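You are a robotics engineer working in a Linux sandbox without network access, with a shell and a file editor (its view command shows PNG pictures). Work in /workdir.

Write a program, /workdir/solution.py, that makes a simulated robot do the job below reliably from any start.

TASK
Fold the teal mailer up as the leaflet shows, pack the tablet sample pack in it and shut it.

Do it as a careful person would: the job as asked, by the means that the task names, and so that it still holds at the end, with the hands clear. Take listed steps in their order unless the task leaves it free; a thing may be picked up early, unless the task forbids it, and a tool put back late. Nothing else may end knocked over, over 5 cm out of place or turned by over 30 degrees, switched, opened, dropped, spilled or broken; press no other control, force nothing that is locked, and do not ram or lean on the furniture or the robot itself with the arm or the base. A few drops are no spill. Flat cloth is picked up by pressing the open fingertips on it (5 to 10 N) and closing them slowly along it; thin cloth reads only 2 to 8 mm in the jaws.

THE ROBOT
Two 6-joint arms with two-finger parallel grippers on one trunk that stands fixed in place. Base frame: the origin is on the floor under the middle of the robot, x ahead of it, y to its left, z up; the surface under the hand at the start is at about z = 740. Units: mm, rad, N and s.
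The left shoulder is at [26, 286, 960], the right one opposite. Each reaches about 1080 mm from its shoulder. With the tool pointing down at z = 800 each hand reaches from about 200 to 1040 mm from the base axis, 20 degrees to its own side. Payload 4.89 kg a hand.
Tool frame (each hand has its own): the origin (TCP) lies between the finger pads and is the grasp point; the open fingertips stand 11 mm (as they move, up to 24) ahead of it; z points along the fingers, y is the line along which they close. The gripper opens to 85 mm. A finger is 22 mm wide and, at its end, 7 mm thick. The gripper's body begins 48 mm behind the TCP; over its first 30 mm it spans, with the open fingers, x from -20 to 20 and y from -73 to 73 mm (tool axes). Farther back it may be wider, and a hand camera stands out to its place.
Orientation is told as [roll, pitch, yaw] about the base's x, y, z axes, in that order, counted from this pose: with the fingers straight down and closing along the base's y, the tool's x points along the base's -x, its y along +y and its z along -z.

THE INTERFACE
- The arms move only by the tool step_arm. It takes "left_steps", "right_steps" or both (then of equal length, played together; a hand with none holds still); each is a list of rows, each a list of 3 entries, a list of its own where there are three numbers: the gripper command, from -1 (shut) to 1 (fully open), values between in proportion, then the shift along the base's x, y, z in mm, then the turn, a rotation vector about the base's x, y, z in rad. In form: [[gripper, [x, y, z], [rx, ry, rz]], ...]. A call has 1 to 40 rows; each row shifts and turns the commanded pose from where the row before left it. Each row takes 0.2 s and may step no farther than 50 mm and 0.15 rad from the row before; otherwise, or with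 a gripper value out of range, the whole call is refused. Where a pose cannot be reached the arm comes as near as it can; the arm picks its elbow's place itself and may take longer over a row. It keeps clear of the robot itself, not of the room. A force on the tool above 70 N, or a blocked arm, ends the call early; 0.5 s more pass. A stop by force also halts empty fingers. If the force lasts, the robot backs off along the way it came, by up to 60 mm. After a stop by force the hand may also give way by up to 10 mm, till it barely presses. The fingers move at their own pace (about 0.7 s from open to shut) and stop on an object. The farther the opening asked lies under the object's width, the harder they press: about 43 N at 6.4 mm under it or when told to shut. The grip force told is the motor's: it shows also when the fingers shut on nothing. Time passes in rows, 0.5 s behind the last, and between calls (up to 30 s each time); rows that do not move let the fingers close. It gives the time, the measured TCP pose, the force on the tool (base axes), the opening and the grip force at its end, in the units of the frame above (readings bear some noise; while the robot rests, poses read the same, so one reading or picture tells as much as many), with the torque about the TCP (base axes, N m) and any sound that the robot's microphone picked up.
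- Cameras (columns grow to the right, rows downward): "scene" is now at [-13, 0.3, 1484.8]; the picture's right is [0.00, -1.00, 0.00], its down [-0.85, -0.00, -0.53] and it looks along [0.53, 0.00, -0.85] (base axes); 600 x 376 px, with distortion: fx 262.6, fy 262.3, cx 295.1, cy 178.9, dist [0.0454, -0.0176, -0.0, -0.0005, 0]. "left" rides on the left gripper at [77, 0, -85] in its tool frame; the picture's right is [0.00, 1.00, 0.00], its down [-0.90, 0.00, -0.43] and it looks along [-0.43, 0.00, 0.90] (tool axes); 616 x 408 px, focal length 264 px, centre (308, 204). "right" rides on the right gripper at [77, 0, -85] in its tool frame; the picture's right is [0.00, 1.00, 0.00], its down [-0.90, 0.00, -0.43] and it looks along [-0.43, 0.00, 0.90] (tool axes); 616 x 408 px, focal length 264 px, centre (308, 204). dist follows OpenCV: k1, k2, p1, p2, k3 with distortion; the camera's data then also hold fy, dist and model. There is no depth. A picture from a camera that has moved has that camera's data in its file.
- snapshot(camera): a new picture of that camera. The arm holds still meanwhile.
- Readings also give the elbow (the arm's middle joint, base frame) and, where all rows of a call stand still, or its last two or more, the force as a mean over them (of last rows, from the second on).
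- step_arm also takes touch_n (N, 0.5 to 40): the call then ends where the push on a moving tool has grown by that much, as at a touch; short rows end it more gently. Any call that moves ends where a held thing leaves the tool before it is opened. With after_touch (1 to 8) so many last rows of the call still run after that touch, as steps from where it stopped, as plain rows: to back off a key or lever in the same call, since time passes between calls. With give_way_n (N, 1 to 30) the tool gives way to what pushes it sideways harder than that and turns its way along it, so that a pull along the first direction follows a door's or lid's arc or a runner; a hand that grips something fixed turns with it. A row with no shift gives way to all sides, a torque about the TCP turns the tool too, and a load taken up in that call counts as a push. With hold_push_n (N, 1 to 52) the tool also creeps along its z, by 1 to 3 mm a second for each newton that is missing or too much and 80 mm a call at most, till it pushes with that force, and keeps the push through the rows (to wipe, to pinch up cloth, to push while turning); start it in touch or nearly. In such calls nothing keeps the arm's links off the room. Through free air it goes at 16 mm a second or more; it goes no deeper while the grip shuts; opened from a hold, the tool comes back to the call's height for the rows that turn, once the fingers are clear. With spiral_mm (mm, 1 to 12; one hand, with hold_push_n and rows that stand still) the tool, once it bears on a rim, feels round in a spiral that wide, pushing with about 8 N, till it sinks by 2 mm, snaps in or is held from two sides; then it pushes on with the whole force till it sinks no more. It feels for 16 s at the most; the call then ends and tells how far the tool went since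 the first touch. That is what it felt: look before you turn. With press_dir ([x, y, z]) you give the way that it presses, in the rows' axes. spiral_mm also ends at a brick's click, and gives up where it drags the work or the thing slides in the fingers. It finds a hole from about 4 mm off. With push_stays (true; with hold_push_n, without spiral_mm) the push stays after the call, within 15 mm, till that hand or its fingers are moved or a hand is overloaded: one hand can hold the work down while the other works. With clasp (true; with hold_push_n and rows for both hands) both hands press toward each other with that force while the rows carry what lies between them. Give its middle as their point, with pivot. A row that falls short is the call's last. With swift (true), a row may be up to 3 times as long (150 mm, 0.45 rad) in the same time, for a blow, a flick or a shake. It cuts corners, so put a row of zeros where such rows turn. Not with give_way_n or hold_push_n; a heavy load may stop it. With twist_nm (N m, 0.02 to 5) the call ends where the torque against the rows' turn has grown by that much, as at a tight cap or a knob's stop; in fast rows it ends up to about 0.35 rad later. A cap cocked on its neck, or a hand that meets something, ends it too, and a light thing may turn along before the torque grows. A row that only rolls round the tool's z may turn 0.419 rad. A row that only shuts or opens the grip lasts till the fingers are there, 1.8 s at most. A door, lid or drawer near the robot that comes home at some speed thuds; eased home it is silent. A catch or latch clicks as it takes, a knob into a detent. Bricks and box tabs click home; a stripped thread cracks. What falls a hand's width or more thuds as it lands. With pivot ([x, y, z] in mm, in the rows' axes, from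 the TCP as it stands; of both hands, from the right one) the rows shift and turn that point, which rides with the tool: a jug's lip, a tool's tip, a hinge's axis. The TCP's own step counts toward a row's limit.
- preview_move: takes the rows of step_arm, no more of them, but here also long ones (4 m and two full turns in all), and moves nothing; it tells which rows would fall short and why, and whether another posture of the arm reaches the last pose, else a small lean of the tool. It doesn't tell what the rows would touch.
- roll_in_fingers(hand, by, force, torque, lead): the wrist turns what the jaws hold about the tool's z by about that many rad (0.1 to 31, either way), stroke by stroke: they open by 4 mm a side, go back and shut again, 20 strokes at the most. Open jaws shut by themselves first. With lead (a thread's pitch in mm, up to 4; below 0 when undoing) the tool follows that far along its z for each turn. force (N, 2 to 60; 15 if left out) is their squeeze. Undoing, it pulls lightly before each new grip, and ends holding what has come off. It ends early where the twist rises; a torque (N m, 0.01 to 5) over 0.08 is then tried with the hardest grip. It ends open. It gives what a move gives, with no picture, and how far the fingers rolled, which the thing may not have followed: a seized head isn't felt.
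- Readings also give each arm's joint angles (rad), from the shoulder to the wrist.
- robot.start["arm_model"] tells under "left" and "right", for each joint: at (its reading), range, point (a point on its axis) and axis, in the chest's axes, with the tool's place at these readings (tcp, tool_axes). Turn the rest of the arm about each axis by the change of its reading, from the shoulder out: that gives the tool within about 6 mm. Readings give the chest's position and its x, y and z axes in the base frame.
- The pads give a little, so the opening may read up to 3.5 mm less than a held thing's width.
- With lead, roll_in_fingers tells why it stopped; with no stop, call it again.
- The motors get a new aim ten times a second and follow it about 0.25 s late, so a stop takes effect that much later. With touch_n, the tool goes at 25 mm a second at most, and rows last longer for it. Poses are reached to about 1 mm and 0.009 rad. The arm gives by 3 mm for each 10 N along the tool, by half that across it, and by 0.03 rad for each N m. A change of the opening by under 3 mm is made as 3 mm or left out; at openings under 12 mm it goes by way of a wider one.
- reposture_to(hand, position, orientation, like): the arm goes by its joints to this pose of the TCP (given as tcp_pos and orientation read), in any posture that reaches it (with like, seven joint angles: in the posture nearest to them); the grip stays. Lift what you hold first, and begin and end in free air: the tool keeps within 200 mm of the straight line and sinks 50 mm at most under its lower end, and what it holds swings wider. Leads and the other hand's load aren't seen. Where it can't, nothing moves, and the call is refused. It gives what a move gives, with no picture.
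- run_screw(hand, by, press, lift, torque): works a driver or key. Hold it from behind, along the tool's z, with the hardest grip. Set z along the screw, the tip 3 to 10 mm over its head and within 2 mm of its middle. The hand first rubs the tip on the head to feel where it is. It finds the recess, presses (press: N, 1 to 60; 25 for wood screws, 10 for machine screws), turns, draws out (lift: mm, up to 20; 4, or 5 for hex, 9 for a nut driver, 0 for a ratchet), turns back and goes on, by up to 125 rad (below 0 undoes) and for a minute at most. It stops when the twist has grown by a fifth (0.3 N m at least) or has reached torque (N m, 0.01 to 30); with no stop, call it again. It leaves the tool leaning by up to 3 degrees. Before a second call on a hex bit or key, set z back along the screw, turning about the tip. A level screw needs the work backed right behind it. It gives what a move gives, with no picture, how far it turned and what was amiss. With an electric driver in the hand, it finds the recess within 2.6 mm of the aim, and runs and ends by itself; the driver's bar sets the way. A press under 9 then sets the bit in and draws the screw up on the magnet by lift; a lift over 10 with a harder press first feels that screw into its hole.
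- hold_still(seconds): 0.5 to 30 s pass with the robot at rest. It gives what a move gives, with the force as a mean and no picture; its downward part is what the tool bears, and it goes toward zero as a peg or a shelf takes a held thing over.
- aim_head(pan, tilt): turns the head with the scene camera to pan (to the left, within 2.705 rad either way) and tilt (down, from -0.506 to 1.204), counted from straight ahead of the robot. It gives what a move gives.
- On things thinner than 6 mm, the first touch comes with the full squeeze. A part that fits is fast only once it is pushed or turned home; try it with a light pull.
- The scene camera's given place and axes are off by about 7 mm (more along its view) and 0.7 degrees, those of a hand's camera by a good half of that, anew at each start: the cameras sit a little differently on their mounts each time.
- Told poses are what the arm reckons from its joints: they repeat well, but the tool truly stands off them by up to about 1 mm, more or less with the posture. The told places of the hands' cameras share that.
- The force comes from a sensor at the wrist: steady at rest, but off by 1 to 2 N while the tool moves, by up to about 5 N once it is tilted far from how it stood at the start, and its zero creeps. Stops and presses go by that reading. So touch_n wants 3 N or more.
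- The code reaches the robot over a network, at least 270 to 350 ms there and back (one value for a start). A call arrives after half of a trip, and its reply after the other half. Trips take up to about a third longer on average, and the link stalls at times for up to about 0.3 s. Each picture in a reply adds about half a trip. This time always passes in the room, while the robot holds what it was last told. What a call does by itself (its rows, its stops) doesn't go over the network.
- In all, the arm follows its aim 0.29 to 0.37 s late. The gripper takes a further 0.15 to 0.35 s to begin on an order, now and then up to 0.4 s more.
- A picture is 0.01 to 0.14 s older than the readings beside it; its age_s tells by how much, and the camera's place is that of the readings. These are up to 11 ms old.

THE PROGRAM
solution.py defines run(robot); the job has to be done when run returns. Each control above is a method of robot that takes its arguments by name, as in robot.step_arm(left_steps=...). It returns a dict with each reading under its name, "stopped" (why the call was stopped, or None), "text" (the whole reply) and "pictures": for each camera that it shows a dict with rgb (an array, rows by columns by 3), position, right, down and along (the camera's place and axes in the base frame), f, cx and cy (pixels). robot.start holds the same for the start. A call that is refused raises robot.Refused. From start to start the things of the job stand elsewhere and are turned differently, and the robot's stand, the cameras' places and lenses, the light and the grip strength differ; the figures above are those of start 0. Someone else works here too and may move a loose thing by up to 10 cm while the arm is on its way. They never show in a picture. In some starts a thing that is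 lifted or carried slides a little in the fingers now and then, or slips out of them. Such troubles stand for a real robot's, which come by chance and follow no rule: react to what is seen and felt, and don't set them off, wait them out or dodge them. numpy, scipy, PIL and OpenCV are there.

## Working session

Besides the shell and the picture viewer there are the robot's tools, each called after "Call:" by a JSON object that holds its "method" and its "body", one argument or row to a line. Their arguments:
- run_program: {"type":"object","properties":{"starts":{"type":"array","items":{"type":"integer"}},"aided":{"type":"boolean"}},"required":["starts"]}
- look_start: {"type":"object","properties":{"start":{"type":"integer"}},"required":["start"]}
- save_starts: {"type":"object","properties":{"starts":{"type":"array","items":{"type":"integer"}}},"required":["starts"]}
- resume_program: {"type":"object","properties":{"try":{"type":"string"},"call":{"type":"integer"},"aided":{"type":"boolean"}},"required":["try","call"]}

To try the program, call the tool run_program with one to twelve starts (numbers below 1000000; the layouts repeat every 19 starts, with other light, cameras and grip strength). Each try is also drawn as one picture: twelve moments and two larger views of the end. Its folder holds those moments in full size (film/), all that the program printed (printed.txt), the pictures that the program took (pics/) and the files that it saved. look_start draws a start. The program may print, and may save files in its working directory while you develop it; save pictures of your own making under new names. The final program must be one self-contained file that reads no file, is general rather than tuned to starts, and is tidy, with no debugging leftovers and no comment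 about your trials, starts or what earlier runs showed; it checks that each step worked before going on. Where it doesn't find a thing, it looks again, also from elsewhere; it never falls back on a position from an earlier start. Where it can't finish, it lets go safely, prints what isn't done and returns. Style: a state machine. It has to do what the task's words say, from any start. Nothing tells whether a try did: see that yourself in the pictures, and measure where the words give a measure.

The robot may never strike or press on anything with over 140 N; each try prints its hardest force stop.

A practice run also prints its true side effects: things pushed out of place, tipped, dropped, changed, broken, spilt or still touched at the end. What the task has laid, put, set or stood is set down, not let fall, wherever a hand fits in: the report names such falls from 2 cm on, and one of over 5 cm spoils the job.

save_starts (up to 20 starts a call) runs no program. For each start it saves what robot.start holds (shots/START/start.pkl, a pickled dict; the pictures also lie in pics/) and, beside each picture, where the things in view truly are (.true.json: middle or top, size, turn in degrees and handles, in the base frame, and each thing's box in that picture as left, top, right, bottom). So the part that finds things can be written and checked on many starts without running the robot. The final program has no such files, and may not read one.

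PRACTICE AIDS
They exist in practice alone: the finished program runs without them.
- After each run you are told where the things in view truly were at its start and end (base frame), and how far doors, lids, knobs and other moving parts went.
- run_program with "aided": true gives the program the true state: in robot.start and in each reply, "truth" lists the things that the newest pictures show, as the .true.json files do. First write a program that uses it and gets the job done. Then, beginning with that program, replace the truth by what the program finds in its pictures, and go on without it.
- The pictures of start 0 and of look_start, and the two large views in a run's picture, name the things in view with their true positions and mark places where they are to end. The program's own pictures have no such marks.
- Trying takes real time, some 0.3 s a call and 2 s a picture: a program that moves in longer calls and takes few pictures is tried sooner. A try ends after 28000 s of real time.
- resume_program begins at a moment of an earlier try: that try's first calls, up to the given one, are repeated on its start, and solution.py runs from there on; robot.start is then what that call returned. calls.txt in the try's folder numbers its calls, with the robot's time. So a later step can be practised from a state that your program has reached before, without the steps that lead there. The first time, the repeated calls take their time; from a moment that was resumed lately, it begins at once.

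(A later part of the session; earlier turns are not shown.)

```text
truly, parts that move: teal mailer front wall turns from 90 (shut) to 0 (open) degrees: 0 at the start, 0 to 145.4 on the way, 89.4 at the end; teal mailer left front ear turns from 90 (shut) to 0 (open) degrees: -0 at the start, -25.2 to 153.4 on the way, 89.5 at the end; teal mailer right front ear turns from 90 (shut) to 0 (open) degrees: -0 at the start, -25.2 to 152.5 on the way, 89.5 at the end; teal mailer right lid wing turns from 90 (shut) to 0 (open) degrees: 0 at the start, 0 to 156.7 on the way, 90.3 at the end; teal mailer right back ear turns from 90 (shut) to 0 (open) degrees: 0 at the start, -62.5 to 153.3 on the way, 89.5 at the end; teal mailer left outer wall turns from 90 (shut) to 0 (open) degrees: -0 at the start, -0 to 90.5 on the way, 89.5 at the end; teal mailer right outer wall turns from 90 (shut) to 0 (open) degrees: -0 at the start, -0 to 90.5 on the way, 89.5 at the end; teal mailer left wall top turns from 90 (shut) to 0 (open) degrees: 0 at the start, -0.6 to 99.2 on the way, 92.7 at the end
The mailer is folded, packed and shut.

start 5: the program ran to its end; ended at 553 s after 245 calls; force stops 0; side effects: none; picture: runs/030_start5/film.png
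truly, at the start (base frame, mm): teal mailer middle [475.0, -153.0, 741.0], turned 128.0 degrees; tablet sample pack middle [423.0, 146.0, 754.0], turned -2.0 degrees; teal mailer inside top [471.0, -156.0, 743.0], turned 128.0 degrees; teal mailer left inner wall middle [587.0, -296.0, 741.0], turned to 0.0 degrees (shut 90.0, open 0.0); teal mailer right front ear middle [469.0, -12.0, 741.0], turned to -0.0 degrees (shut 90.0, open 0.0); teal mailer left wall top middle [568.0, -273.0, 741.0], turned to 0.0 degrees (shut 90.0, open 0.0); teal mailer left back ear middle [480.0, -294.0, 741.0], turned to 0.0 degrees (shut 90.0, open 0.0); teal mailer left outer wall middle [549.0, -248.0, 741.0], turned to -0.0 degrees (shut 90.0, open 0.0); teal mailer front wall middle [540.0, -101.0, 741.0], turned to 0.0 degrees (shut 90.0, open 0.0); yellow plug middle [470.0, -544.0, 747.0], turned 0.0 degrees; teal mailer left lid wing middle [405.0, -337.0, 741.0], turned to 0.0 degrees (shut 90.0, open 0.0); teal mailer left front ear middle [610.0, -192.0, 741.0], turned to -0.0 degrees (shut 90.0, open 0.0); teal mailer right outer wall middle [400.0, -58.0, 741.0], turned to -0.0 degrees (shut 90.0, open 0.0); teal mailer right wall top middle [381.0, -34.0, 741.0], turned to 0.0 degrees (shut 90.0, open 0.0); red plug middle [430.0, -588.0, 747.0], turned 0.0 degrees; green plug middle [390.0, -544.0, 747.0], turned 0.0 degrees
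truly, at the end (base frame, mm): teal mailer middle [461.0, -83.0, 741.0], turned -82.0 degrees; teal mailer left wall top middle [449.0, 6.0, 796.0], turned to 93.1 degrees (shut 90.0, open 0.0); teal mailer right wall top middle [473.0, -173.0, 796.0], turned to 93.5 degrees (shut 90.0, open 0.0); teal mailer left outer wall middle [448.0, 10.0, 769.0], turned to 89.5 degrees (shut 90.0, open 0.0); teal mailer right outer wall middle [473.0, -176.0, 769.0], turned to 89.5 degrees (shut 90.0, open 0.0); teal mailer left lid wing middle [449.0, -4.0, 776.0], turned to 96.4 degrees (shut 90.0, open 0.0); teal mailer right lid wing middle [471.0, -163.0, 776.0], turned to 95.1 degrees (shut 90.0, open 0.0); teal mailer left inner wall middle [449.0, 3.0, 769.0], turned to 86.2 degrees (shut 90.0, open 0.0); teal mailer right inner wall middle [472.0, -169.0, 769.0], turned to 85.8 degrees (shut 90.0, open 0.0); teal mailer lid middle [461.0, -83.0, 796.0], turned to 88.9 degrees (shut 90.0, open 0.0); teal mailer tuck flap middle [407.0, -90.0, 772.0], turned to 90.6 degrees (shut 90.0, open 0.0); teal mailer front wall middle [404.0, -91.0, 769.0], turned to 89.2 degrees (shut 90.0, open 0.0); teal mailer back wall middle [516.0, -76.0, 769.0], turned to 91.2 degrees (shut 90.0, open 0.0); yellow plug middle [470.0, -544.0, 747.0], turned 0.0 degrees; green plug middle [390.0, -544.0, 747.0], turned 0.0 degrees; red plug middle [430.0, -588.0, 747.0], turned 0.0 degrees
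truly, parts that move: teal mailer left inner wall turns from 90 (shut) to 0 (open) degrees: 0 at the start, 0 to 108.6 on the way, 86.2 at the end; teal mailer right front ear turns from 90 (shut) to 0 (open) degrees: -0 at the start, -20.9 to 153.7 on the way, 89.5 at the end; teal mailer left wall top turns from 90 (shut) to 0 (open) degrees: 0 at the start, -0.6 to 98.5 on the way, 93.1 at the end; teal mailer left back ear turns from 90 (shut) to 0 (open) degrees: 0 at the start, -57.7 to 147.9 on the way, 89.5 at the end; teal mailer left outer wall turns from 90 (shut) to 0 (open) degrees: -0 at the start, -0 to 90.5 on the way, 89.5 at the end; teal mailer front wall turns from 90 (shut) to 0 (open) degrees: 0 at the start, 0 to 143.8 on the way, 89.2 at the end; teal mailer left lid wing turns from 90 (shut) to 0 (open) degrees: 0 at the start, 0 to 166.9 on the way, 96.4 at the end; teal mailer left front ear turns from 90 (shut) to 0 (open) degrees: -0 at the start, -20.9 to 155.4 on the way, 89.5 at the end
The mailer is folded, packed and shut.

start 6: the program ran to its end; ended at 580 s after 238 calls; force stops 0; side effects: none; picture: runs/030_start6/film.png
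truly, at the start (base frame, mm): teal mailer middle [514.0, -219.0, 741.0], turned -126.0 degrees; tablet sample pack middle [580.0, 124.0, 754.0], turned -137.0 degrees; teal mailer inside top [518.0, -221.0, 743.0], turned -126.0 degrees; teal mailer right lid wing middle [590.0, -400.0, 741.0], turned to 0.0 degrees (shut 90.0, open 0.0); teal mailer right back ear middle [514.0, -361.0, 741.0], turned to 0.0 degrees (shut 90.0, open 0.0); teal mailer lid middle [649.0, -317.0, 741.0], turned to -0.0 degrees (shut 90.0, open 0.0); teal mailer back wall middle [583.0, -268.0, 741.0], turned to -0.0 degrees (shut 90.0, open 0.0); teal mailer right outer wall middle [444.0, -317.0, 741.0], turned to -0.0 degrees (shut 90.0, open 0.0); teal mailer right wall top middle [425.0, -342.0, 741.0], turned to 0.0 degrees (shut 90.0, open 0.0); teal mailer right inner wall middle [408.0, -367.0, 741.0], turned to 0.0 degrees (shut 90.0, open 0.0); yellow plug middle [470.0, -544.0, 747.0], turned 0.0 degrees; teal mailer tuck flap middle [713.0, -363.0, 741.0], turned to -0.0 degrees (shut 90.0, open 0.0); teal mailer left inner wall middle [621.0, -72.0, 741.0], turned to 0.0 degrees (shut 90.0, open 0.0); green plug middle [390.0, -544.0, 747.0], turned 0.0 degrees; teal mailer left wall top middle [603.0, -96.0, 741.0], turned to 0.0 degrees (shut 90.0, open 0.0); red plug middle [430.0, -588.0, 747.0], turned 0.0 degrees
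truly, at the end (base frame, mm): teal mailer left wall top middle [475.0, 2.0, 796.0], turned to 92.4 degrees (shut 90.0, open 0.0); teal mailer right wall top middle [468.0, -178.0, 796.0], turned to 92.7 degrees (shut 90.0, open 0.0); teal mailer left outer wall middle [475.0, 5.0, 769.0], turned to 89.5 degrees (shut 90.0, open 0.0); teal mailer right outer wall middle [468.0, -182.0, 769.0], turned to 89.5 degrees (shut 90.0, open 0.0); teal mailer left lid wing middle [474.0, -8.0, 777.0], turned to 96.0 degrees (shut 90.0, open 0.0); teal mailer right lid wing middle [468.0, -169.0, 777.0], turned to 93.4 degrees (shut 90.0, open 0.0); teal mailer left inner wall middle [475.0, -2.0, 769.0], turned to 86.9 degrees (shut 90.0, open 0.0); teal mailer right inner wall middle [468.0, -175.0, 769.0], turned to 86.6 degrees (shut 90.0, open 0.0); teal mailer lid middle [472.0, -88.0, 797.0], turned to 88.7 degrees (shut 90.0, open 0.0); teal mailer tuck flap middle [418.0, -86.0, 773.0], turned to 90.8 degrees (shut 90.0, open 0.0); teal mailer front wall middle [415.0, -86.0, 769.0], turned to 89.3 degrees (shut 90.0, open 0.0); teal mailer back wall middle [527.0, -90.0, 769.0], turned to 91.1 degrees (shut 90.0, open 0.0); yellow plug middle [470.0, -544.0, 747.0], turned 0.0 degrees; green plug middle [390.0, -544.0, 747.0], turned 0.0 degrees; red plug middle [430.0, -588.0, 747.0], turned 0.0 degrees; blue plug middle [350.0, -588.0, 747.0], turned 0.0 degrees
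truly, parts that move: teal mailer right lid wing turns from 90 (shut) to 0 (open) degrees: 0 at the start, 0 to 161.7 on the way, 93.4 at the end; teal mailer right back ear turns from 90 (shut) to 0 (open) degrees: 0 at the start, -62.3 to 150.4 on the way, 89.5 at the end; teal mailer lid turns from 90 (shut) to 0 (open) degrees: -0 at the start, -16.7 to 88.7 on the way, 88.7 at the end; teal mailer back wall turns from 90 (shut) to 0 (open) degrees: -0 at the start, -0 to 157.4 on the way, 91.1 at the end; teal mailer right outer wall turns from 90 (shut) to 0 (open) degrees: -0 at the start, -0 to 90.5 on the way, 89.5 at the end; teal mailer right wall top turns from 90 (shut) to 0 (open) degrees: 0 at the start, 0 to 99 on the way, 92.7 at the end; teal mailer right inner wall turns from 90 (shut) to 0 (open) degrees: 0 at the start, 0 to 107.1 on the way, 86.6 at the end; teal mailer tuck flap turns from 90 (shut) to 0 (open) degrees: -0 at the start, -0 to 116.5 on the way, 90.8 at the end
The mailer is folded, packed and shut.

start 7: the program ran to its end; ended at 623 s after 285 calls; force stops 2, the hardest at 70 N; side effects: none; picture: runs/030_start7/film.png
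truly, at the start (base frame, mm): teal mailer middle [457.0, -170.0, 741.0], turned -108.0 degrees; tablet sample pack middle [594.0, 111.0, 754.0], turned 74.0 degrees; teal mailer inside top [461.0, -171.0, 743.0], turned -108.0 degrees; teal mailer right lid wing middle [587.0, -318.0, 741.0], turned to 0.0 degrees (shut 90.0, open 0.0); teal mailer tuck flap middle [691.0, -244.0, 741.0], turned to -0.0 degrees (shut 90.0, open 0.0); yellow plug middle [520.0, -494.0, 747.0], turned 0.0 degrees; teal mailer lid middle [616.0, -220.0, 741.0], turned to -0.0 degrees (shut 90.0, open 0.0); teal mailer right back ear middle [502.0, -304.0, 741.0], turned to 0.0 degrees (shut 90.0, open 0.0); red plug middle [480.0, -538.0, 747.0], turned 0.0 degrees; green plug middle [440.0, -494.0, 747.0], turned 0.0 degrees; teal mailer back wall middle [538.0, -195.0, 741.0], turned to -0.0 degrees (shut 90.0, open 0.0); teal mailer left lid wing middle [648.0, -123.0, 741.0], turned to 0.0 degrees (shut 90.0, open 0.0); teal mailer right wall top middle [412.0, -315.0, 741.0], turned to 0.0 degrees (shut 90.0, open 0.0); teal mailer right inner wall middle [403.0, -344.0, 741.0], turned to 0.0 degrees (shut 90.0, open 0.0); teal mailer right outer wall middle [421.0, -285.0, 741.0], turned to -0.0 degrees (shut 90.0, open 0.0); teal mailer left inner wall middle [512.0, 4.0, 741.0], turned to 0.0 degrees (shut 90.0, open 0.0)
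truly, at the end (base frame, mm): teal mailer left wall top middle [479.0, 39.0, 796.0], turned to 92.4 degrees (shut 90.0, open 0.0); teal mailer right wall top middle [496.0, -141.0, 796.0], turned to 92.8 degrees (shut 90.0, open 0.0); teal mailer left outer wall middle [479.0, 42.0, 769.0], turned to 89.5 degrees (shut 90.0, open 0.0); teal mailer right outer wall middle [497.0, -144.0, 769.0], turned to 89.5 degrees (shut 90.0, open 0.0); teal mailer left inner wall middle [480.0, 35.0, 769.0], turned to 86.9 degrees (shut 90.0, open 0.0); teal mailer left lid wing middle [480.0, 29.0, 774.0], turned to 94.4 degrees (shut 90.0, open 0.0); teal mailer right inner wall middle [496.0, -137.0, 769.0], turned to 86.4 degrees (shut 90.0, open 0.0); teal mailer right lid wing middle [496.0, -131.0, 774.0], turned to 94.4 degrees (shut 90.0, open 0.0); teal mailer lid middle [488.0, -51.0, 794.0], turned to 91.2 degrees (shut 90.0, open 0.0); teal mailer front wall middle [431.0, -56.0, 769.0], turned to 89.3 degrees (shut 90.0, open 0.0); teal mailer tuck flap middle [434.0, -56.0, 768.0], turned to 88.3 degrees (shut 90.0, open 0.0); teal mailer back wall middle [543.0, -45.0, 769.0], turned to 91.1 degrees (shut 90.0, open 0.0); yellow plug middle [520.0, -494.0, 747.0], turned 0.0 degrees; green plug middle [440.0, -494.0, 747.0], turned 0.0 degrees; red plug middle [480.0, -538.0, 747.0], turned 0.0 degrees; blue plug middle [400.0, -538.0, 747.0], turned 0.0 degrees
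truly, parts that move: teal mailer right lid wing turns from 90 (shut) to 0 (open) degrees: 0 at the start, 0 to 163.6 on the way, 94.4 at the end; teal mailer tuck flap turns from 90 (shut) to 0 (open) degrees: -0 at the start, -0 to 116.9 on the way, 88.3 at the end; teal mailer lid turns from 90 (shut) to 0 (open) degrees: -0 at the start, -18.7 to 91.2 on the way, 91.2 at the end; teal mailer right back ear turns from 90 (shut) to 0 (open) degrees: 0 at the start, -63.6 to 150.4 on the way, 89.5 at the end; teal mailer back wall turns from 90 (shut) to 0 (open) degrees: -0 at the start, -0 to 157.8 on the way, 91.1 at the end; teal mailer left lid wing turns from 90 (shut) to 0 (open) degrees: 0 at the start, 0 to 163.6 on the way, 94.4 at the end; teal mailer right wall top turns from 90 (shut) to 0 (open) degrees: 0 at the start, 0 to 98.9 on the way, 92.8 at the end; teal mailer right inner wall turns from 90 (shut) to 0 (open) degrees: 0 at the start, 0 to 106 on the way, 86.4 at the end
Step 'slide_blank': stopped in row 3 (right hand): the force on the tool passed its limit at 70 N (the readings are from after the stop); the commanded pose is now the measured one.
Step 'slide_blank': stopped in row 3 (right hand): the force on the tool passed its limit at 70 N (the readings are from after the stop); the commanded pose is now the measured one.
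The mailer is folded, packed and shut.

start 8: the program ran to its end; ended at 560 s after 246 calls; force stops 0; side effects: none; picture: runs/030_start8/film.png
truly, at the start (base frame, mm): teal mailer middle [422.0, -116.0, 741.0], turned 151.0 degrees; tablet sample pack middle [385.0, 111.0, 754.0], turned 145.0 degrees; teal mailer inside top [420.0, -119.0, 743.0], turned 151.0 degrees; teal mailer left lid wing middle [430.0, -312.0, 741.0], turned to 0.0 degrees (shut 90.0, open 0.0); yellow plug middle [420.0, -544.0, 747.0], turned 0.0 degrees; teal mailer left back ear middle [482.0, -244.0, 741.0], turned to 0.0 degrees (shut 90.0, open 0.0); teal mailer left inner wall middle [582.0, -204.0, 741.0], turned to 0.0 degrees (shut 90.0, open 0.0); teal mailer left wall top middle [555.0, -189.0, 741.0], turned to 0.0 degrees (shut 90.0, open 0.0); red plug middle [380.0, -588.0, 747.0], turned 0.0 degrees; teal mailer left outer wall middle [528.0, -174.0, 741.0], turned to -0.0 degrees (shut 90.0, open 0.0); green plug middle [340.0, -544.0, 747.0], turned 0.0 degrees; teal mailer front wall middle [463.0, -42.0, 741.0], turned to 0.0 degrees (shut 90.0, open 0.0); teal mailer lid middle [341.0, -261.0, 741.0], turned to -0.0 degrees (shut 90.0, open 0.0); teal mailer tuck flap middle [303.0, -330.0, 741.0], turned to -0.0 degrees (shut 90.0, open 0.0); teal mailer left front ear middle [563.0, -99.0, 741.0], turned to -0.0 degrees (shut 90.0, open 0.0); teal mailer back wall middle [381.0, -189.0, 741.0], turned to -0.0 degrees (shut 90.0, open 0.0)
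truly, at the end (base frame, mm): teal mailer right wall top middle [469.0, -144.0, 796.0], turned to 92.8 degrees (shut 90.0, open 0.0); teal mailer left wall top middle [479.0, 37.0, 796.0], turned to 92.6 degrees (shut 90.0, open 0.0); teal mailer right outer wall middle [469.0, -147.0, 769.0], turned to 89.5 degrees (shut 90.0, open 0.0); teal mailer left outer wall middle [479.0, 40.0, 769.0], turned to 89.5 degrees (shut 90.0, open 0.0); teal mailer right lid wing middle [469.0, -133.0, 776.0], turned to 96.0 degrees (shut 90.0, open 0.0); teal mailer right inner wall middle [470.0, -140.0, 769.0], turned to 86.5 degrees (shut 90.0, open 0.0); teal mailer left lid wing middle [478.0, 27.0, 776.0], turned to 94.6 degrees (shut 90.0, open 0.0); teal mailer left inner wall middle [479.0, 33.0, 769.0], turned to 86.7 degrees (shut 90.0, open 0.0); teal mailer lid middle [475.0, -54.0, 796.0], turned to 89.1 degrees (shut 90.0, open 0.0); teal mailer tuck flap middle [420.0, -51.0, 772.0], turned to 90.4 degrees (shut 90.0, open 0.0); teal mailer front wall middle [417.0, -50.0, 769.0], turned to 89.3 degrees (shut 90.0, open 0.0); teal mailer back wall middle [530.0, -57.0, 769.0], turned to 91.1 degrees (shut 90.0, open 0.0); yellow plug middle [420.0, -544.0, 747.0], turned 0.0 degrees; green plug middle [340.0, -544.0, 747.0], turned 0.0 degrees; red plug middle [380.0, -588.0, 747.0], turned 0.0 degrees; blue plug middle [300.0, -588.0, 747.0], turned 0.0 degrees
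truly, parts that move: teal mailer left lid wing turns from 90 (shut) to 0 (open) degrees: 0 at the start, 0 to 164 on the way, 94.6 at the end; teal mailer left back ear turns from 90 (shut) to 0 (open) degrees: 0 at the start, -53 to 150.9 on the way, 89.5 at the end; teal mailer left inner wall turns from 90 (shut) to 0 (open) degrees: 0 at the start, 0 to 100.7 on the way, 86.7 at the end; teal mailer left wall top turns from 90 (shut) to 0 (open) degrees: 0 at the start, -0.5 to 98.5 on the way, 92.6 at the end; teal mailer left outer wall turns from 90 (shut) to 0 (open) degrees: -0 at the start, -0 to 90.5 on the way, 89.5 at the end; teal mailer front wall turns from 90 (shut) to 0 (open) degrees: 0 at the start, 0 to 143.2 on the way, 89.3 at the end; teal mailer lid turns from 90 (shut) to 0 (open) degrees: -0 at the start, -17.7 to 89.1 on the way, 89.1 at the end; teal mailer tuck flap turns from 90 (shut) to 0 (open) degrees: -0 at the start, -0 to 110.5 on the way, 90.4 at the end
The mailer is folded, packed and shut.

start 11: the program ran to its end; ended at 696 s after 298 calls; force stops 0; side effects: none; picture: runs/030_start11/film.png
truly, at the start (base frame, mm): teal mailer middle [472.0, -124.0, 741.0], turned -54.0 degrees; tablet sample pack middle [439.0, 252.0, 754.0], turned -119.0 degrees; teal mailer inside top [475.0, -122.0, 743.0], turned -54.0 degrees; teal mailer right inner wall middle [579.0, -272.0, 741.0], turned to 0.0 degrees (shut 90.0, open 0.0); teal mailer right wall top middle [561.0, -247.0, 741.0], turned to 0.0 degrees (shut 90.0, open 0.0); teal mailer right outer wall middle [543.0, -222.0, 741.0], turned to -0.0 degrees (shut 90.0, open 0.0); teal mailer right back ear middle [606.0, -169.0, 741.0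], turned to 0.0 degrees (shut 90.0, open 0.0); teal mailer right front ear middle [472.0, -266.0, 741.0], turned to -0.0 degrees (shut 90.0, open 0.0); teal mailer right lid wing middle [667.0, -108.0, 741.0], turned to 0.0 degrees (shut 90.0, open 0.0); yellow plug middle [470.0, -394.0, 747.0], turned 0.0 degrees; teal mailer back wall middle [540.0, -75.0, 741.0], turned to -0.0 degrees (shut 90.0, open 0.0); red plug middle [430.0, -438.0, 747.0], turned 0.0 degrees; teal mailer lid middle [606.0, -27.0, 741.0], turned to -0.0 degrees (shut 90.0, open 0.0); teal mailer front wall middle [404.0, -174.0, 741.0], turned to 0.0 degrees (shut 90.0, open 0.0); green plug middle [390.0, -394.0, 747.0], turned 0.0 degrees; mailer leaflet middle [881.0, 71.0, 873.0], turned -91.0 degrees
truly, at the end (base frame, mm): teal mailer right wall top middle [467.0, -29.0, 796.0], turned to 92.5 degrees (shut 90.0, open 0.0); teal mailer left wall top middle [473.0, 151.0, 796.0], turned to 92.7 degrees (shut 90.0, open 0.0); teal mailer right outer wall middle [467.0, -33.0, 769.0], turned to 89.5 degrees (shut 90.0, open 0.0); teal mailer left outer wall middle [473.0, 154.0, 769.0], turned to 89.5 degrees (shut 90.0, open 0.0); teal mailer right lid wing middle [467.0, -19.0, 776.0], turned to 96.9 degrees (shut 90.0, open 0.0); teal mailer right inner wall middle [467.0, -25.0, 769.0], turned to 86.7 degrees (shut 90.0, open 0.0); teal mailer left lid wing middle [472.0, 141.0, 776.0], turned to 96.7 degrees (shut 90.0, open 0.0); teal mailer left inner wall middle [472.0, 147.0, 769.0], turned to 86.5 degrees (shut 90.0, open 0.0); teal mailer lid middle [470.0, 61.0, 796.0], turned to 89.1 degrees (shut 90.0, open 0.0); teal mailer tuck flap middle [416.0, 63.0, 772.0],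 turned to 90.5 degrees (shut 90.0, open 0.0); teal mailer front wall middle [413.0, 63.0, 769.0], turned to 89.3 degrees (shut 90.0, open 0.0); teal mailer back wall middle [526.0, 59.0, 769.0], turned to 91.1 degrees (shut 90.0, open 0.0); yellow plug middle [470.0, -394.0, 747.0], turned 0.0 degrees; green plug middle [390.0, -394.0, 747.0], turned 0.0 degrees; red plug middle [430.0, -438.0, 747.0], turned 0.0 degrees; blue plug middle [350.0, -438.0, 747.0], turned 0.0 degrees
truly, parts that move: teal mailer right inner wall turns from 90 (shut) to 0 (open) degrees: 0 at the start, 0 to 108.4 on the way, 86.7 at the end; teal mailer right wall top turns from 90 (shut) to 0 (open) degrees: 0 at the start, 0 to 99.2 on the way, 92.5 at the end; teal mailer right outer wall turns from 90 (shut) to 0 (open) degrees: -0 at the start, -0 to 90.5 on the way, 89.5 at the end; teal mailer right back ear turns from 90 (shut) to 0 (open) degrees: 0 at the start, -55.6 to 147.6 on the way, 89.5 at the end; teal mailer right front ear turns from 90 (shut) to 0 (open) degrees: -0 at the start, -17.4 to 154.8 on the way, 89.5 at the end; teal mailer right lid wing turns from 90 (shut) to 0 (open) degrees: 0 at the start, 0 to 167.5 on the way, 96.9 at the end; teal mailer back wall turns from 90 (shut) to 0 (open) degrees: -0 at the start, -0.1 to 155.5 on the way, 91.1 at the end; teal mailer lid turns from 90 (shut) to 0 (open) degrees: -0 at the start, -17.3 to 89.1 on the way, 89.1 at the end
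Step 'pack': the pack is not between the fingers.
Step 'pack': stopped in row 7 (left hand): the held thing left the tool; the commanded pose is now the measured one.
The mailer is folded, packed and shut.

start 13: the program ran to its end; ended at 612 s after 260 calls; force stops 0; side effects: none; picture: runs/030_start13/film.png
truly, at the start (base frame, mm): teal mailer middle [405.0, -184.0, 741.0], turned -149.0 degrees; tablet sample pack middle [553.0, 48.0, 754.0], turned -144.0 degrees; teal mailer inside top [407.0, -187.0, 743.0], turned -149.0 degrees; teal mailer left inner wall middle [560.0, -89.0, 741.0], turned to 0.0 degrees (shut 90.0, open 0.0); teal mailer tuck flap middle [532.0, -393.0, 741.0], turned to -0.0 degrees (shut 90.0, open 0.0); teal mailer left wall top middle [534.0, -105.0, 741.0], turned to 0.0 degrees (shut 90.0, open 0.0); teal mailer lid middle [491.0, -326.0, 741.0], turned to -0.0 degrees (shut 90.0, open 0.0); teal mailer left front ear middle [460.0, -53.0, 741.0], turned to -0.0 degrees (shut 90.0, open 0.0); teal mailer left lid wing middle [579.0, -274.0, 741.0], turned to 0.0 degrees (shut 90.0, open 0.0); teal mailer left outer wall middle [508.0, -121.0, 741.0], turned to -0.0 degrees (shut 90.0, open 0.0); teal mailer right lid wing middle [404.0, -380.0, 741.0], turned to 0.0 degrees (shut 90.0, open 0.0); teal mailer back wall middle [448.0, -255.0, 741.0], turned to -0.0 degrees (shut 90.0, open 0.0); mailer leaflet middle [820.0, -265.0, 873.0], turned -87.0 degrees; teal mailer left back ear middle [545.0, -195.0, 741.0], turned to 0.0 degrees (shut 90.0, open 0.0); yellow plug middle [420.0, -544.0, 747.0], turned 0.0 degrees; teal mailer right back ear middle [349.0, -314.0, 741.0], turned to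 0.0 degrees (shut 90.0, open 0.0)
truly, at the end (base frame, mm): teal mailer right wall top middle [472.0, -138.0, 796.0], turned to 93.8 degrees (shut 90.0, open 0.0); teal mailer left wall top middle [470.0, 42.0, 796.0], turned to 92.7 degrees (shut 90.0, open 0.0); teal mailer right outer wall middle [472.0, -142.0, 769.0], turned to 89.5 degrees (shut 90.0, open 0.0); teal mailer left outer wall middle [470.0, 45.0, 769.0], turned to 89.5 degrees (shut 90.0, open 0.0); teal mailer right inner wall middle [472.0, -135.0, 769.0], turned to 85.4 degrees (shut 90.0, open 0.0); teal mailer right lid wing middle [472.0, -128.0, 774.0], turned to 95.9 degrees (shut 90.0, open 0.0); teal mailer left inner wall middle [470.0, 38.0, 769.0], turned to 86.5 degrees (shut 90.0, open 0.0); teal mailer left lid wing middle [470.0, 32.0, 774.0], turned to 96.2 degrees (shut 90.0, open 0.0); teal mailer lid middle [471.0, -48.0, 794.0], turned to 91.1 degrees (shut 90.0, open 0.0); teal mailer tuck flap middle [417.0, -48.0, 768.0], turned to 88.4 degrees (shut 90.0, open 0.0); teal mailer front wall middle [414.0, -49.0, 769.0], turned to 89.2 degrees (shut 90.0, open 0.0); teal mailer back wall middle [527.0, -48.0, 769.0], turned to 91.2 degrees (shut 90.0, open 0.0); yellow plug middle [420.0, -544.0, 747.0], turned 0.0 degrees; green plug middle [340.0, -544.0, 747.0], turned 0.0 degrees; mailer leaflet middle [820.0, -265.0, 873.0], turned -87.0 degrees; red plug middle [380.0, -588.0, 747.0], turned 0.0 degrees
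truly, parts that move: teal mailer left inner wall turns from 90 (shut) to 0 (open) degrees: 0 at the start, 0 to 107.8 on the way, 86.5 at the end; teal mailer tuck flap turns from 90 (shut) to 0 (open) degrees: -0 at the start, -0 to 114.8 on the way, 88.4 at the end; teal mailer left wall top turns from 90 (shut) to 0 (open) degrees: 0 at the start, -0.7 to 99.2 on the way, 92.7 at the end; teal mailer lid turns from 90 (shut) to 0 (open) degrees: -0 at the start, -17.3 to 91.1 on the way, 91.1 at the end; teal mailer left front ear turns from 90 (shut) to 0 (open) degrees: -0 at the start, -18.5 to 151.6 on the way, 89.5 at the end; teal mailer left lid wing turns from 90 (shut) to 0 (open) degrees: 0 at the start, 0 to 166.4 on the way, 96.2 at the end; teal mailer left outer wall turns from 90 (shut) to 0 (open) degrees: -0 at the start, -0 to 90.5 on the way, 89.5 at the end; teal mailer right lid wing turns from 90 (shut) to 0 (open) degrees: 0 at the start, 0 to 165.9 on the way, 95.9 at the end
Step 'shut': the tuck flap is not held bent.
The mailer is folded, packed and shut.

start 14: the program ran to its end; ended at 535 s after 241 calls; force stops 0; side effects: none; picture: runs/030_start14/film.png
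truly, at the start (base frame, mm): teal mailer middle [411.0, -198.0, 741.0], turned -10.0 degrees; tablet sample pack middle [400.0, 134.0, 754.0], turned 39.0 degrees; teal mailer inside top [412.0, -194.0, 743.0], turned -10.0 degrees; teal mailer right front ear middle [510.0, -299.0, 741.0], turned to -0.0 degrees (shut 90.0, open 0.0); teal mailer front wall middle [397.0, -280.0, 741.0], turned to 0.0 degrees (shut 90.0, open 0.0); teal mailer tuck flap middle [454.0, 44.0, 741.0], turned to -0.0 degrees (shut 90.0, open 0.0); yellow plug middle [370.0, -494.0, 747.0], turned 0.0 degrees; teal mailer right outer wall middle [530.0, -219.0, 741.0], turned to -0.0 degrees (shut 90.0, open 0.0); teal mailer right wall top middle [561.0, -224.0, 741.0], turned to 0.0 degrees (shut 90.0, open 0.0); teal mailer right lid wing middle [541.0, -51.0, 741.0], turned to 0.0 degrees (shut 90.0, open 0.0); teal mailer right inner wall middle [591.0, -230.0, 741.0], turned to 0.0 degrees (shut 90.0, open 0.0); teal mailer lid middle [440.0, -34.0, 741.0], turned to -0.0 degrees (shut 90.0, open 0.0); red plug middle [330.0, -538.0, 747.0], turned 0.0 degrees; green plug middle [290.0, -494.0, 747.0], turned 0.0 degrees; teal mailer left front ear middle [284.0, -259.0, 741.0], turned to -0.0 degrees (shut 90.0, open 0.0); teal mailer right back ear middle [539.0, -137.0, 741.0], turned to 0.0 degrees (shut 90.0, open 0.0)
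truly, at the end (base frame, mm): teal mailer left wall top middle [465.0, 93.0, 796.0], turned to 92.5 degrees (shut 90.0, open 0.0); teal mailer right wall top middle [469.0, -87.0, 796.0], turned to 92.8 degrees (shut 90.0, open 0.0); teal mailer left outer wall middle [464.0, 97.0, 769.0], turned to 89.5 degrees (shut 90.0, open 0.0); teal mailer right outer wall middle [469.0, -90.0, 769.0], turned to 89.5 degrees (shut 90.0, open 0.0); teal mailer left lid wing middle [464.0, 83.0, 776.0], turned to 96.1 degrees (shut 90.0, open 0.0); teal mailer left inner wall middle [465.0, 90.0, 769.0], turned to 86.8 degrees (shut 90.0, open 0.0); teal mailer right lid wing middle [468.0, -76.0, 776.0], turned to 96.6 degrees (shut 90.0, open 0.0); teal mailer right inner wall middle [469.0, -83.0, 769.0], turned to 86.4 degrees (shut 90.0, open 0.0); teal mailer lid middle [467.0, 3.0, 796.0], turned to 89.3 degrees (shut 90.0, open 0.0); teal mailer tuck flap middle [413.0, 2.0, 772.0], turned to 90.3 degrees (shut 90.0, open 0.0); teal mailer front wall middle [410.0, 2.0, 769.0], turned to 89.3 degrees (shut 90.0, open 0.0); teal mailer back wall middle [523.0, 5.0, 769.0], turned to 91.1 degrees (shut 90.0, open 0.0); mailer leaflet middle [777.0, -153.0, 873.0], turned -90.0 degrees; yellow plug middle [370.0, -494.0, 747.0], turned 0.0 degrees; green plug middle [290.0, -494.0, 747.0], turned 0.0 degrees; red plug middle [330.0, -538.0, 747.0], turned 0.0 degrees
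truly, parts that move: teal mailer right front ear turns from 90 (shut) to 0 (open) degrees: -0 at the start, -18.8 to 153.8 on the way, 89.5 at the end; teal mailer front wall turns from 90 (shut) to 0 (open) degrees: 0 at the start, 0 to 143.1 on the way, 89.3 at the end; teal mailer tuck flap turns from 90 (shut) to 0 (open) degrees: -0 at the start, -0 to 113.1 on the way, 90.3 at the end; teal mailer right outer wall turns from 90 (shut) to 0 (open) degrees: -0 at the start, -0 to 90.5 on the way, 89.5 at the end; teal mailer right wall top turns from 90 (shut) to 0 (open) degrees: 0 at the start, 0 to 99 on the way, 92.8 at the end; teal mailer right lid wing turns from 90 (shut) to 0 (open) degrees: 0 at the start, 0 to 167.3 on the way, 96.6 at the end; teal mailer right inner wall turns from 90 (shut) to 0 (open) degrees: 0 at the start, 0 to 108.4 on the way, 86.4 at the end; teal mailer lid turns from 90 (shut) to 0 (open) degrees: -0 at the start, -14.8 to 89.3 on the way, 89.3 at the end
The mailer is folded, packed and shut.

start 15: the program ran to its end; ended at 598 s after 247 calls; force stops 0; side effects: none; picture: runs/030_start15/film.png
truly, at the start (base frame, mm): teal mailer middle [455.0, -92.0, 741.0], turned 156.0 degrees; tablet sample pack middle [522.0, 81.0, 754.0], turned -174.0 degrees; teal mailer inside top [454.0, -95.0, 743.0], turned 156.0 degrees; teal mailer left lid wing middle [479.0, -286.0, 741.0], turned to 0.0 degrees (shut 90.0, open 0.0); teal mailer left back ear middle [526.0, -214.0, 741.0], turned to 0.0 degrees (shut 90.0, open 0.0); mailer leaflet middle [850.0, -294.0, 873.0], turned -94.0 degrees; teal mailer left inner wall middle [621.0, -166.0, 741.0], turned to 0.0 degrees (shut 90.0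, open 0.0); teal mailer left wall top middle [594.0, -154.0, 741.0], turned to 0.0 degrees (shut 90.0, open 0.0); teal mailer left outer wall middle [565.0, -141.0, 741.0], turned to -0.0 degrees (shut 90.0, open 0.0); teal mailer front wall middle [490.0, -15.0, 741.0], turned to 0.0 degrees (shut 90.0, open 0.0); yellow plug middle [470.0, -544.0, 747.0], turned 0.0 degrees; teal mailer lid middle [387.0, -243.0, 741.0], turned to -0.0 degrees (shut 90.0, open 0.0); teal mailer tuck flap middle [354.0, -315.0, 741.0], turned to -0.0 degrees (shut 90.0, open 0.0); teal mailer left front ear middle [594.0, -63.0, 741.0], turned to -0.0 degrees (shut 90.0, open 0.0); teal mailer back wall middle [421.0, -168.0, 741.0], turned to -0.0 degrees (shut 90.0, open 0.0); teal mailer right front ear middle [385.0, 31.0, 741.0], turned to -0.0 degrees (shut 90.0, open 0.0)
truly, at the end (base frame, mm): teal mailer left wall top middle [486.0, 0.0, 796.0], turned to 92.5 degrees (shut 90.0, open 0.0); teal mailer right wall top middle [477.0, -180.0, 796.0], turned to 92.7 degrees (shut 90.0, open 0.0); teal mailer left outer wall middle [486.0, 3.0, 769.0], turned to 89.5 degrees (shut 90.0, open 0.0); teal mailer right outer wall middle [477.0, -184.0, 769.0], turned to 89.5 degrees (shut 90.0, open 0.0); teal mailer left inner wall middle [486.0, -4.0, 769.0], turned to 86.7 degrees (shut 90.0, open 0.0); teal mailer left lid wing middle [486.0, -9.0, 774.0], turned to 93.0 degrees (shut 90.0, open 0.0); teal mailer right inner wall middle [477.0, -176.0, 769.0], turned to 86.6 degrees (shut 90.0, open 0.0); teal mailer right lid wing middle [477.0, -171.0, 774.0], turned to 93.5 degrees (shut 90.0, open 0.0); teal mailer lid middle [482.0, -90.0, 794.0], turned to 91.4 degrees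 (shut 90.0, open 0.0); teal mailer front wall middle [425.0, -87.0, 769.0], turned to 89.4 degrees (shut 90.0, open 0.0); teal mailer tuck flap middle [428.0, -87.0, 768.0], turned to 88.1 degrees (shut 90.0, open 0.0); teal mailer back wall middle [537.0, -93.0, 769.0], turned to 91.0 degrees (shut 90.0, open 0.0); yellow plug middle [470.0, -544.0, 747.0], turned 0.0 degrees; green plug middle [390.0, -544.0, 747.0], turned 0.0 degrees; red plug middle [430.0, -588.0, 747.0], turned 0.0 degrees; blue plug middle [350.0, -588.0, 747.0], turned 0.0 degrees
truly, parts that move: teal mailer left lid wing turns from 90 (shut) to 0 (open) degrees: 0 at the start, 0 to 161.4 on the way, 93 at the end; teal mailer left back ear turns from 90 (shut) to 0 (open) degrees: 0 at the start, -55.5 to 153.1 on the way, 89.4 at the end; teal mailer left inner wall turns from 90 (shut) to 0 (open) degrees: 0 at the start, 0 to 100.5 on the way, 86.7 at the end; teal mailer left wall top turns from 90 (shut) to 0 (open) degrees: 0 at the start, -0.6 to 98.1 on the way, 92.5 at the end; teal mailer left outer wall turns from 90 (shut) to 0 (open) degrees: -0 at the start, -0 to 90.5 on the way, 89.5 at the end; teal mailer front wall turns from 90 (shut) to 0 (open) degrees: 0 at the start, 0 to 144.7 on the way, 89.4 at the end; teal mailer lid turns from 90 (shut) to 0 (open) degrees: -0 at the start, -18.3 to 91.4 on the way, 91.4 at the end; teal mailer tuck flap turns from 90 (shut) to 0 (open) degrees: -0 at the start, -0 to 116.6 on the way, 88.1 at the end
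The mailer is folded, packed and shut.

start 17: the program ran to its end; ended at 580 s after 247 calls; force stops 0; side effects: none; picture: runs/030_start17/film.png
truly, at the start (base frame, mm): teal mailer middle [377.0, -1.0, 741.0], turned 165.0 degrees; tablet sample pack middle [447.0, 173.0, 754.0], turned 9.0 degrees; teal mailer inside top [376.0, -5.0, 743.0], turned 165.0 degrees; mailer leaflet middle [773.0, -140.0, 873.0], turned -87.0 degrees; teal mailer left lid wing middle [433.0, -189.0, 741.0], turned to 0.0 degrees (shut 90.0, open 0.0); teal mailer left back ear middle [467.0, -110.0, 741.0], turned to 0.0 degrees (shut 90.0, open 0.0); teal mailer left inner wall middle [553.0, -47.0, 741.0], turned to 0.0 degrees (shut 90.0, open 0.0); teal mailer left wall top middle [524.0, -40.0, 741.0], turned to 0.0 degrees (shut 90.0, open 0.0); teal mailer left outer wall middle [494.0, -32.0, 741.0], turned to -0.0 degrees (shut 90.0, open 0.0); teal mailer left front ear middle [509.0, 50.0, 741.0], turned to -0.0 degrees (shut 90.0, open 0.0); teal mailer lid middle [334.0, -162.0, 741.0], turned to -0.0 degrees (shut 90.0, open 0.0); teal mailer tuck flap middle [315.0, -238.0, 741.0], turned to -0.0 degrees (shut 90.0, open 0.0); teal mailer front wall middle [398.0, 80.0, 741.0], turned to 0.0 degrees (shut 90.0, open 0.0); yellow plug middle [370.0, -494.0, 747.0], turned 0.0 degrees; teal mailer back wall middle [355.0, -82.0, 741.0], turned to -0.0 degrees (shut 90.0, open 0.0)
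truly, at the end (base frame, mm): teal mailer left wall top middle [480.0, 93.0, 796.0], turned to 92.6 degrees (shut 90.0, open 0.0); teal mailer right wall top middle [502.0, -86.0, 796.0], turned to 93.2 degrees (shut 90.0, open 0.0); teal mailer left outer wall middle [480.0, 97.0, 769.0], turned to 89.5 degrees (shut 90.0, open 0.0); teal mailer right outer wall middle [502.0, -89.0, 769.0], turned to 89.5 degrees (shut 90.0, open 0.0); teal mailer left inner wall middle [481.0, 89.0, 769.0], turned to 86.6 degrees (shut 90.0, open 0.0); teal mailer left lid wing middle [482.0, 84.0, 774.0], turned to 93.8 degrees (shut 90.0, open 0.0); teal mailer right inner wall middle [502.0, -82.0, 769.0], turned to 86.1 degrees (shut 90.0, open 0.0); teal mailer right lid wing middle [501.0, -76.0, 774.0], turned to 95.2 degrees (shut 90.0, open 0.0); teal mailer lid middle [492.0, 4.0, 794.0], turned to 91.2 degrees (shut 90.0, open 0.0); teal mailer front wall middle [435.0, -3.0, 769.0], turned to 89.2 degrees (shut 90.0, open 0.0); teal mailer tuck flap middle [438.0, -3.0, 768.0], turned to 88.4 degrees (shut 90.0, open 0.0); teal mailer back wall middle [547.0, 10.0, 769.0], turned to 91.2 degrees (shut 90.0, open 0.0); mailer leaflet middle [773.0, -140.0, 873.0], turned -87.0 degrees; yellow plug middle [370.0, -494.0, 747.0], turned 0.0 degrees; green plug middle [290.0, -494.0, 747.0], turned 0.0 degrees; red plug middle [330.0, -538.0, 747.0], turned 0.0 degrees
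truly, parts that move: teal mailer left lid wing turns from 90 (shut) to 0 (open) degrees: 0 at the start, 0 to 162.5 on the way, 93.8 at the end; teal mailer left back ear turns from 90 (shut) to 0 (open) degrees: 0 at the start, -62.9 to 151.2 on the way, 89.5 at the end; teal mailer left inner wall turns from 90 (shut) to 0 (open) degrees: 0 at the start, 0 to 108.3 on the way, 86.6 at the end; teal mailer left wall top turns from 90 (shut) to 0 (open) degrees: 0 at the start, -0.7 to 98 on the way, 92.6 at the end; teal mailer left outer wall turns from 90 (shut) to 0 (open) degrees: -0 at the start, -0 to 90.5 on the way, 89.5 at the end; teal mailer left front ear turns from 90 (shut) to 0 (open) degrees: -0 at the start, -27.1 to 152.6 on the way, 89.5 at the end; teal mailer lid turns from 90 (shut) to 0 (open) degrees: -0 at the start, -16.5 to 91.2 on the way, 91.2 at the end; teal mailer tuck flap turns from 90 (shut) to 0 (open) degrees: -0 at the start, -0 to 117.3 on the way, 88.4 at the end
The mailer is folded, packed and shut.
```

```bash
cd /workdir; ls; ls parts runs | head -80; cat mk.sh build.py; wc -l parts/*
```

```text
__pycache__
build.py
lib0.py
mk.sh
parts
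pics
runs
shots
sim
solution.py
start0
tmp
parts:
aid.py
folds.py
job.py
motion.py
plan.py
vision.py

runs:
002_start0
003_start0
004_start0
005_start0
006_start0
007_start0
008_start0
009_start0
010_start0
011_start0
012_start0
013_start0
014_start0
015_start1
015_start12
015_start7
015_start9
016_start0
016_start11
016_start2
016_start4
016_start7
016_start9
017_start0
018_start0
019_start0
020_start0
022_start0
022_start19
022_start38
022_start57
022_start76
022_start95
023_start19
024_start0
024_start19
024_start38
024_start57
025_start0
026_start0
028_start0
028_start1
028_start10
028_start12
028_start4
028_start9
029_start1
029_start10
029_start12
029_start3
029_start4
029_start9
030_start11
030_start13
030_start14
030_start15
030_start17
030_start2
030_start3
030_start4
030_start5
030_start6
030_start7
030_start8
#!/bin/bash
# mk.sh ['extra python lines']
cd /workdir; python build.py parts/motion.py parts/folds.py parts/vision.py parts/plan.py parts/job.py parts/aid.py; printf "%b\n" "$1" >> solution.py; python -c "import ast;ast.parse(open('solution.py').read())"
import sys,re
out=[]
for f in sys.argv[1:]:
    s=open(f).read()
    s=re.sub(r'^from (motion|folds|vision|model|aid|job|plan) import \*\n','',s,flags=re.M)
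    out.append(s.strip('\n'))
open('/workdir/solution.py','w').write('\n\n\n'.join(out)+'\n')
   85 parts/aid.py
  492 parts/folds.py
  360 parts/job.py
  199 parts/motion.py
  167 parts/plan.py
  384 parts/vision.py
 1687 total
```

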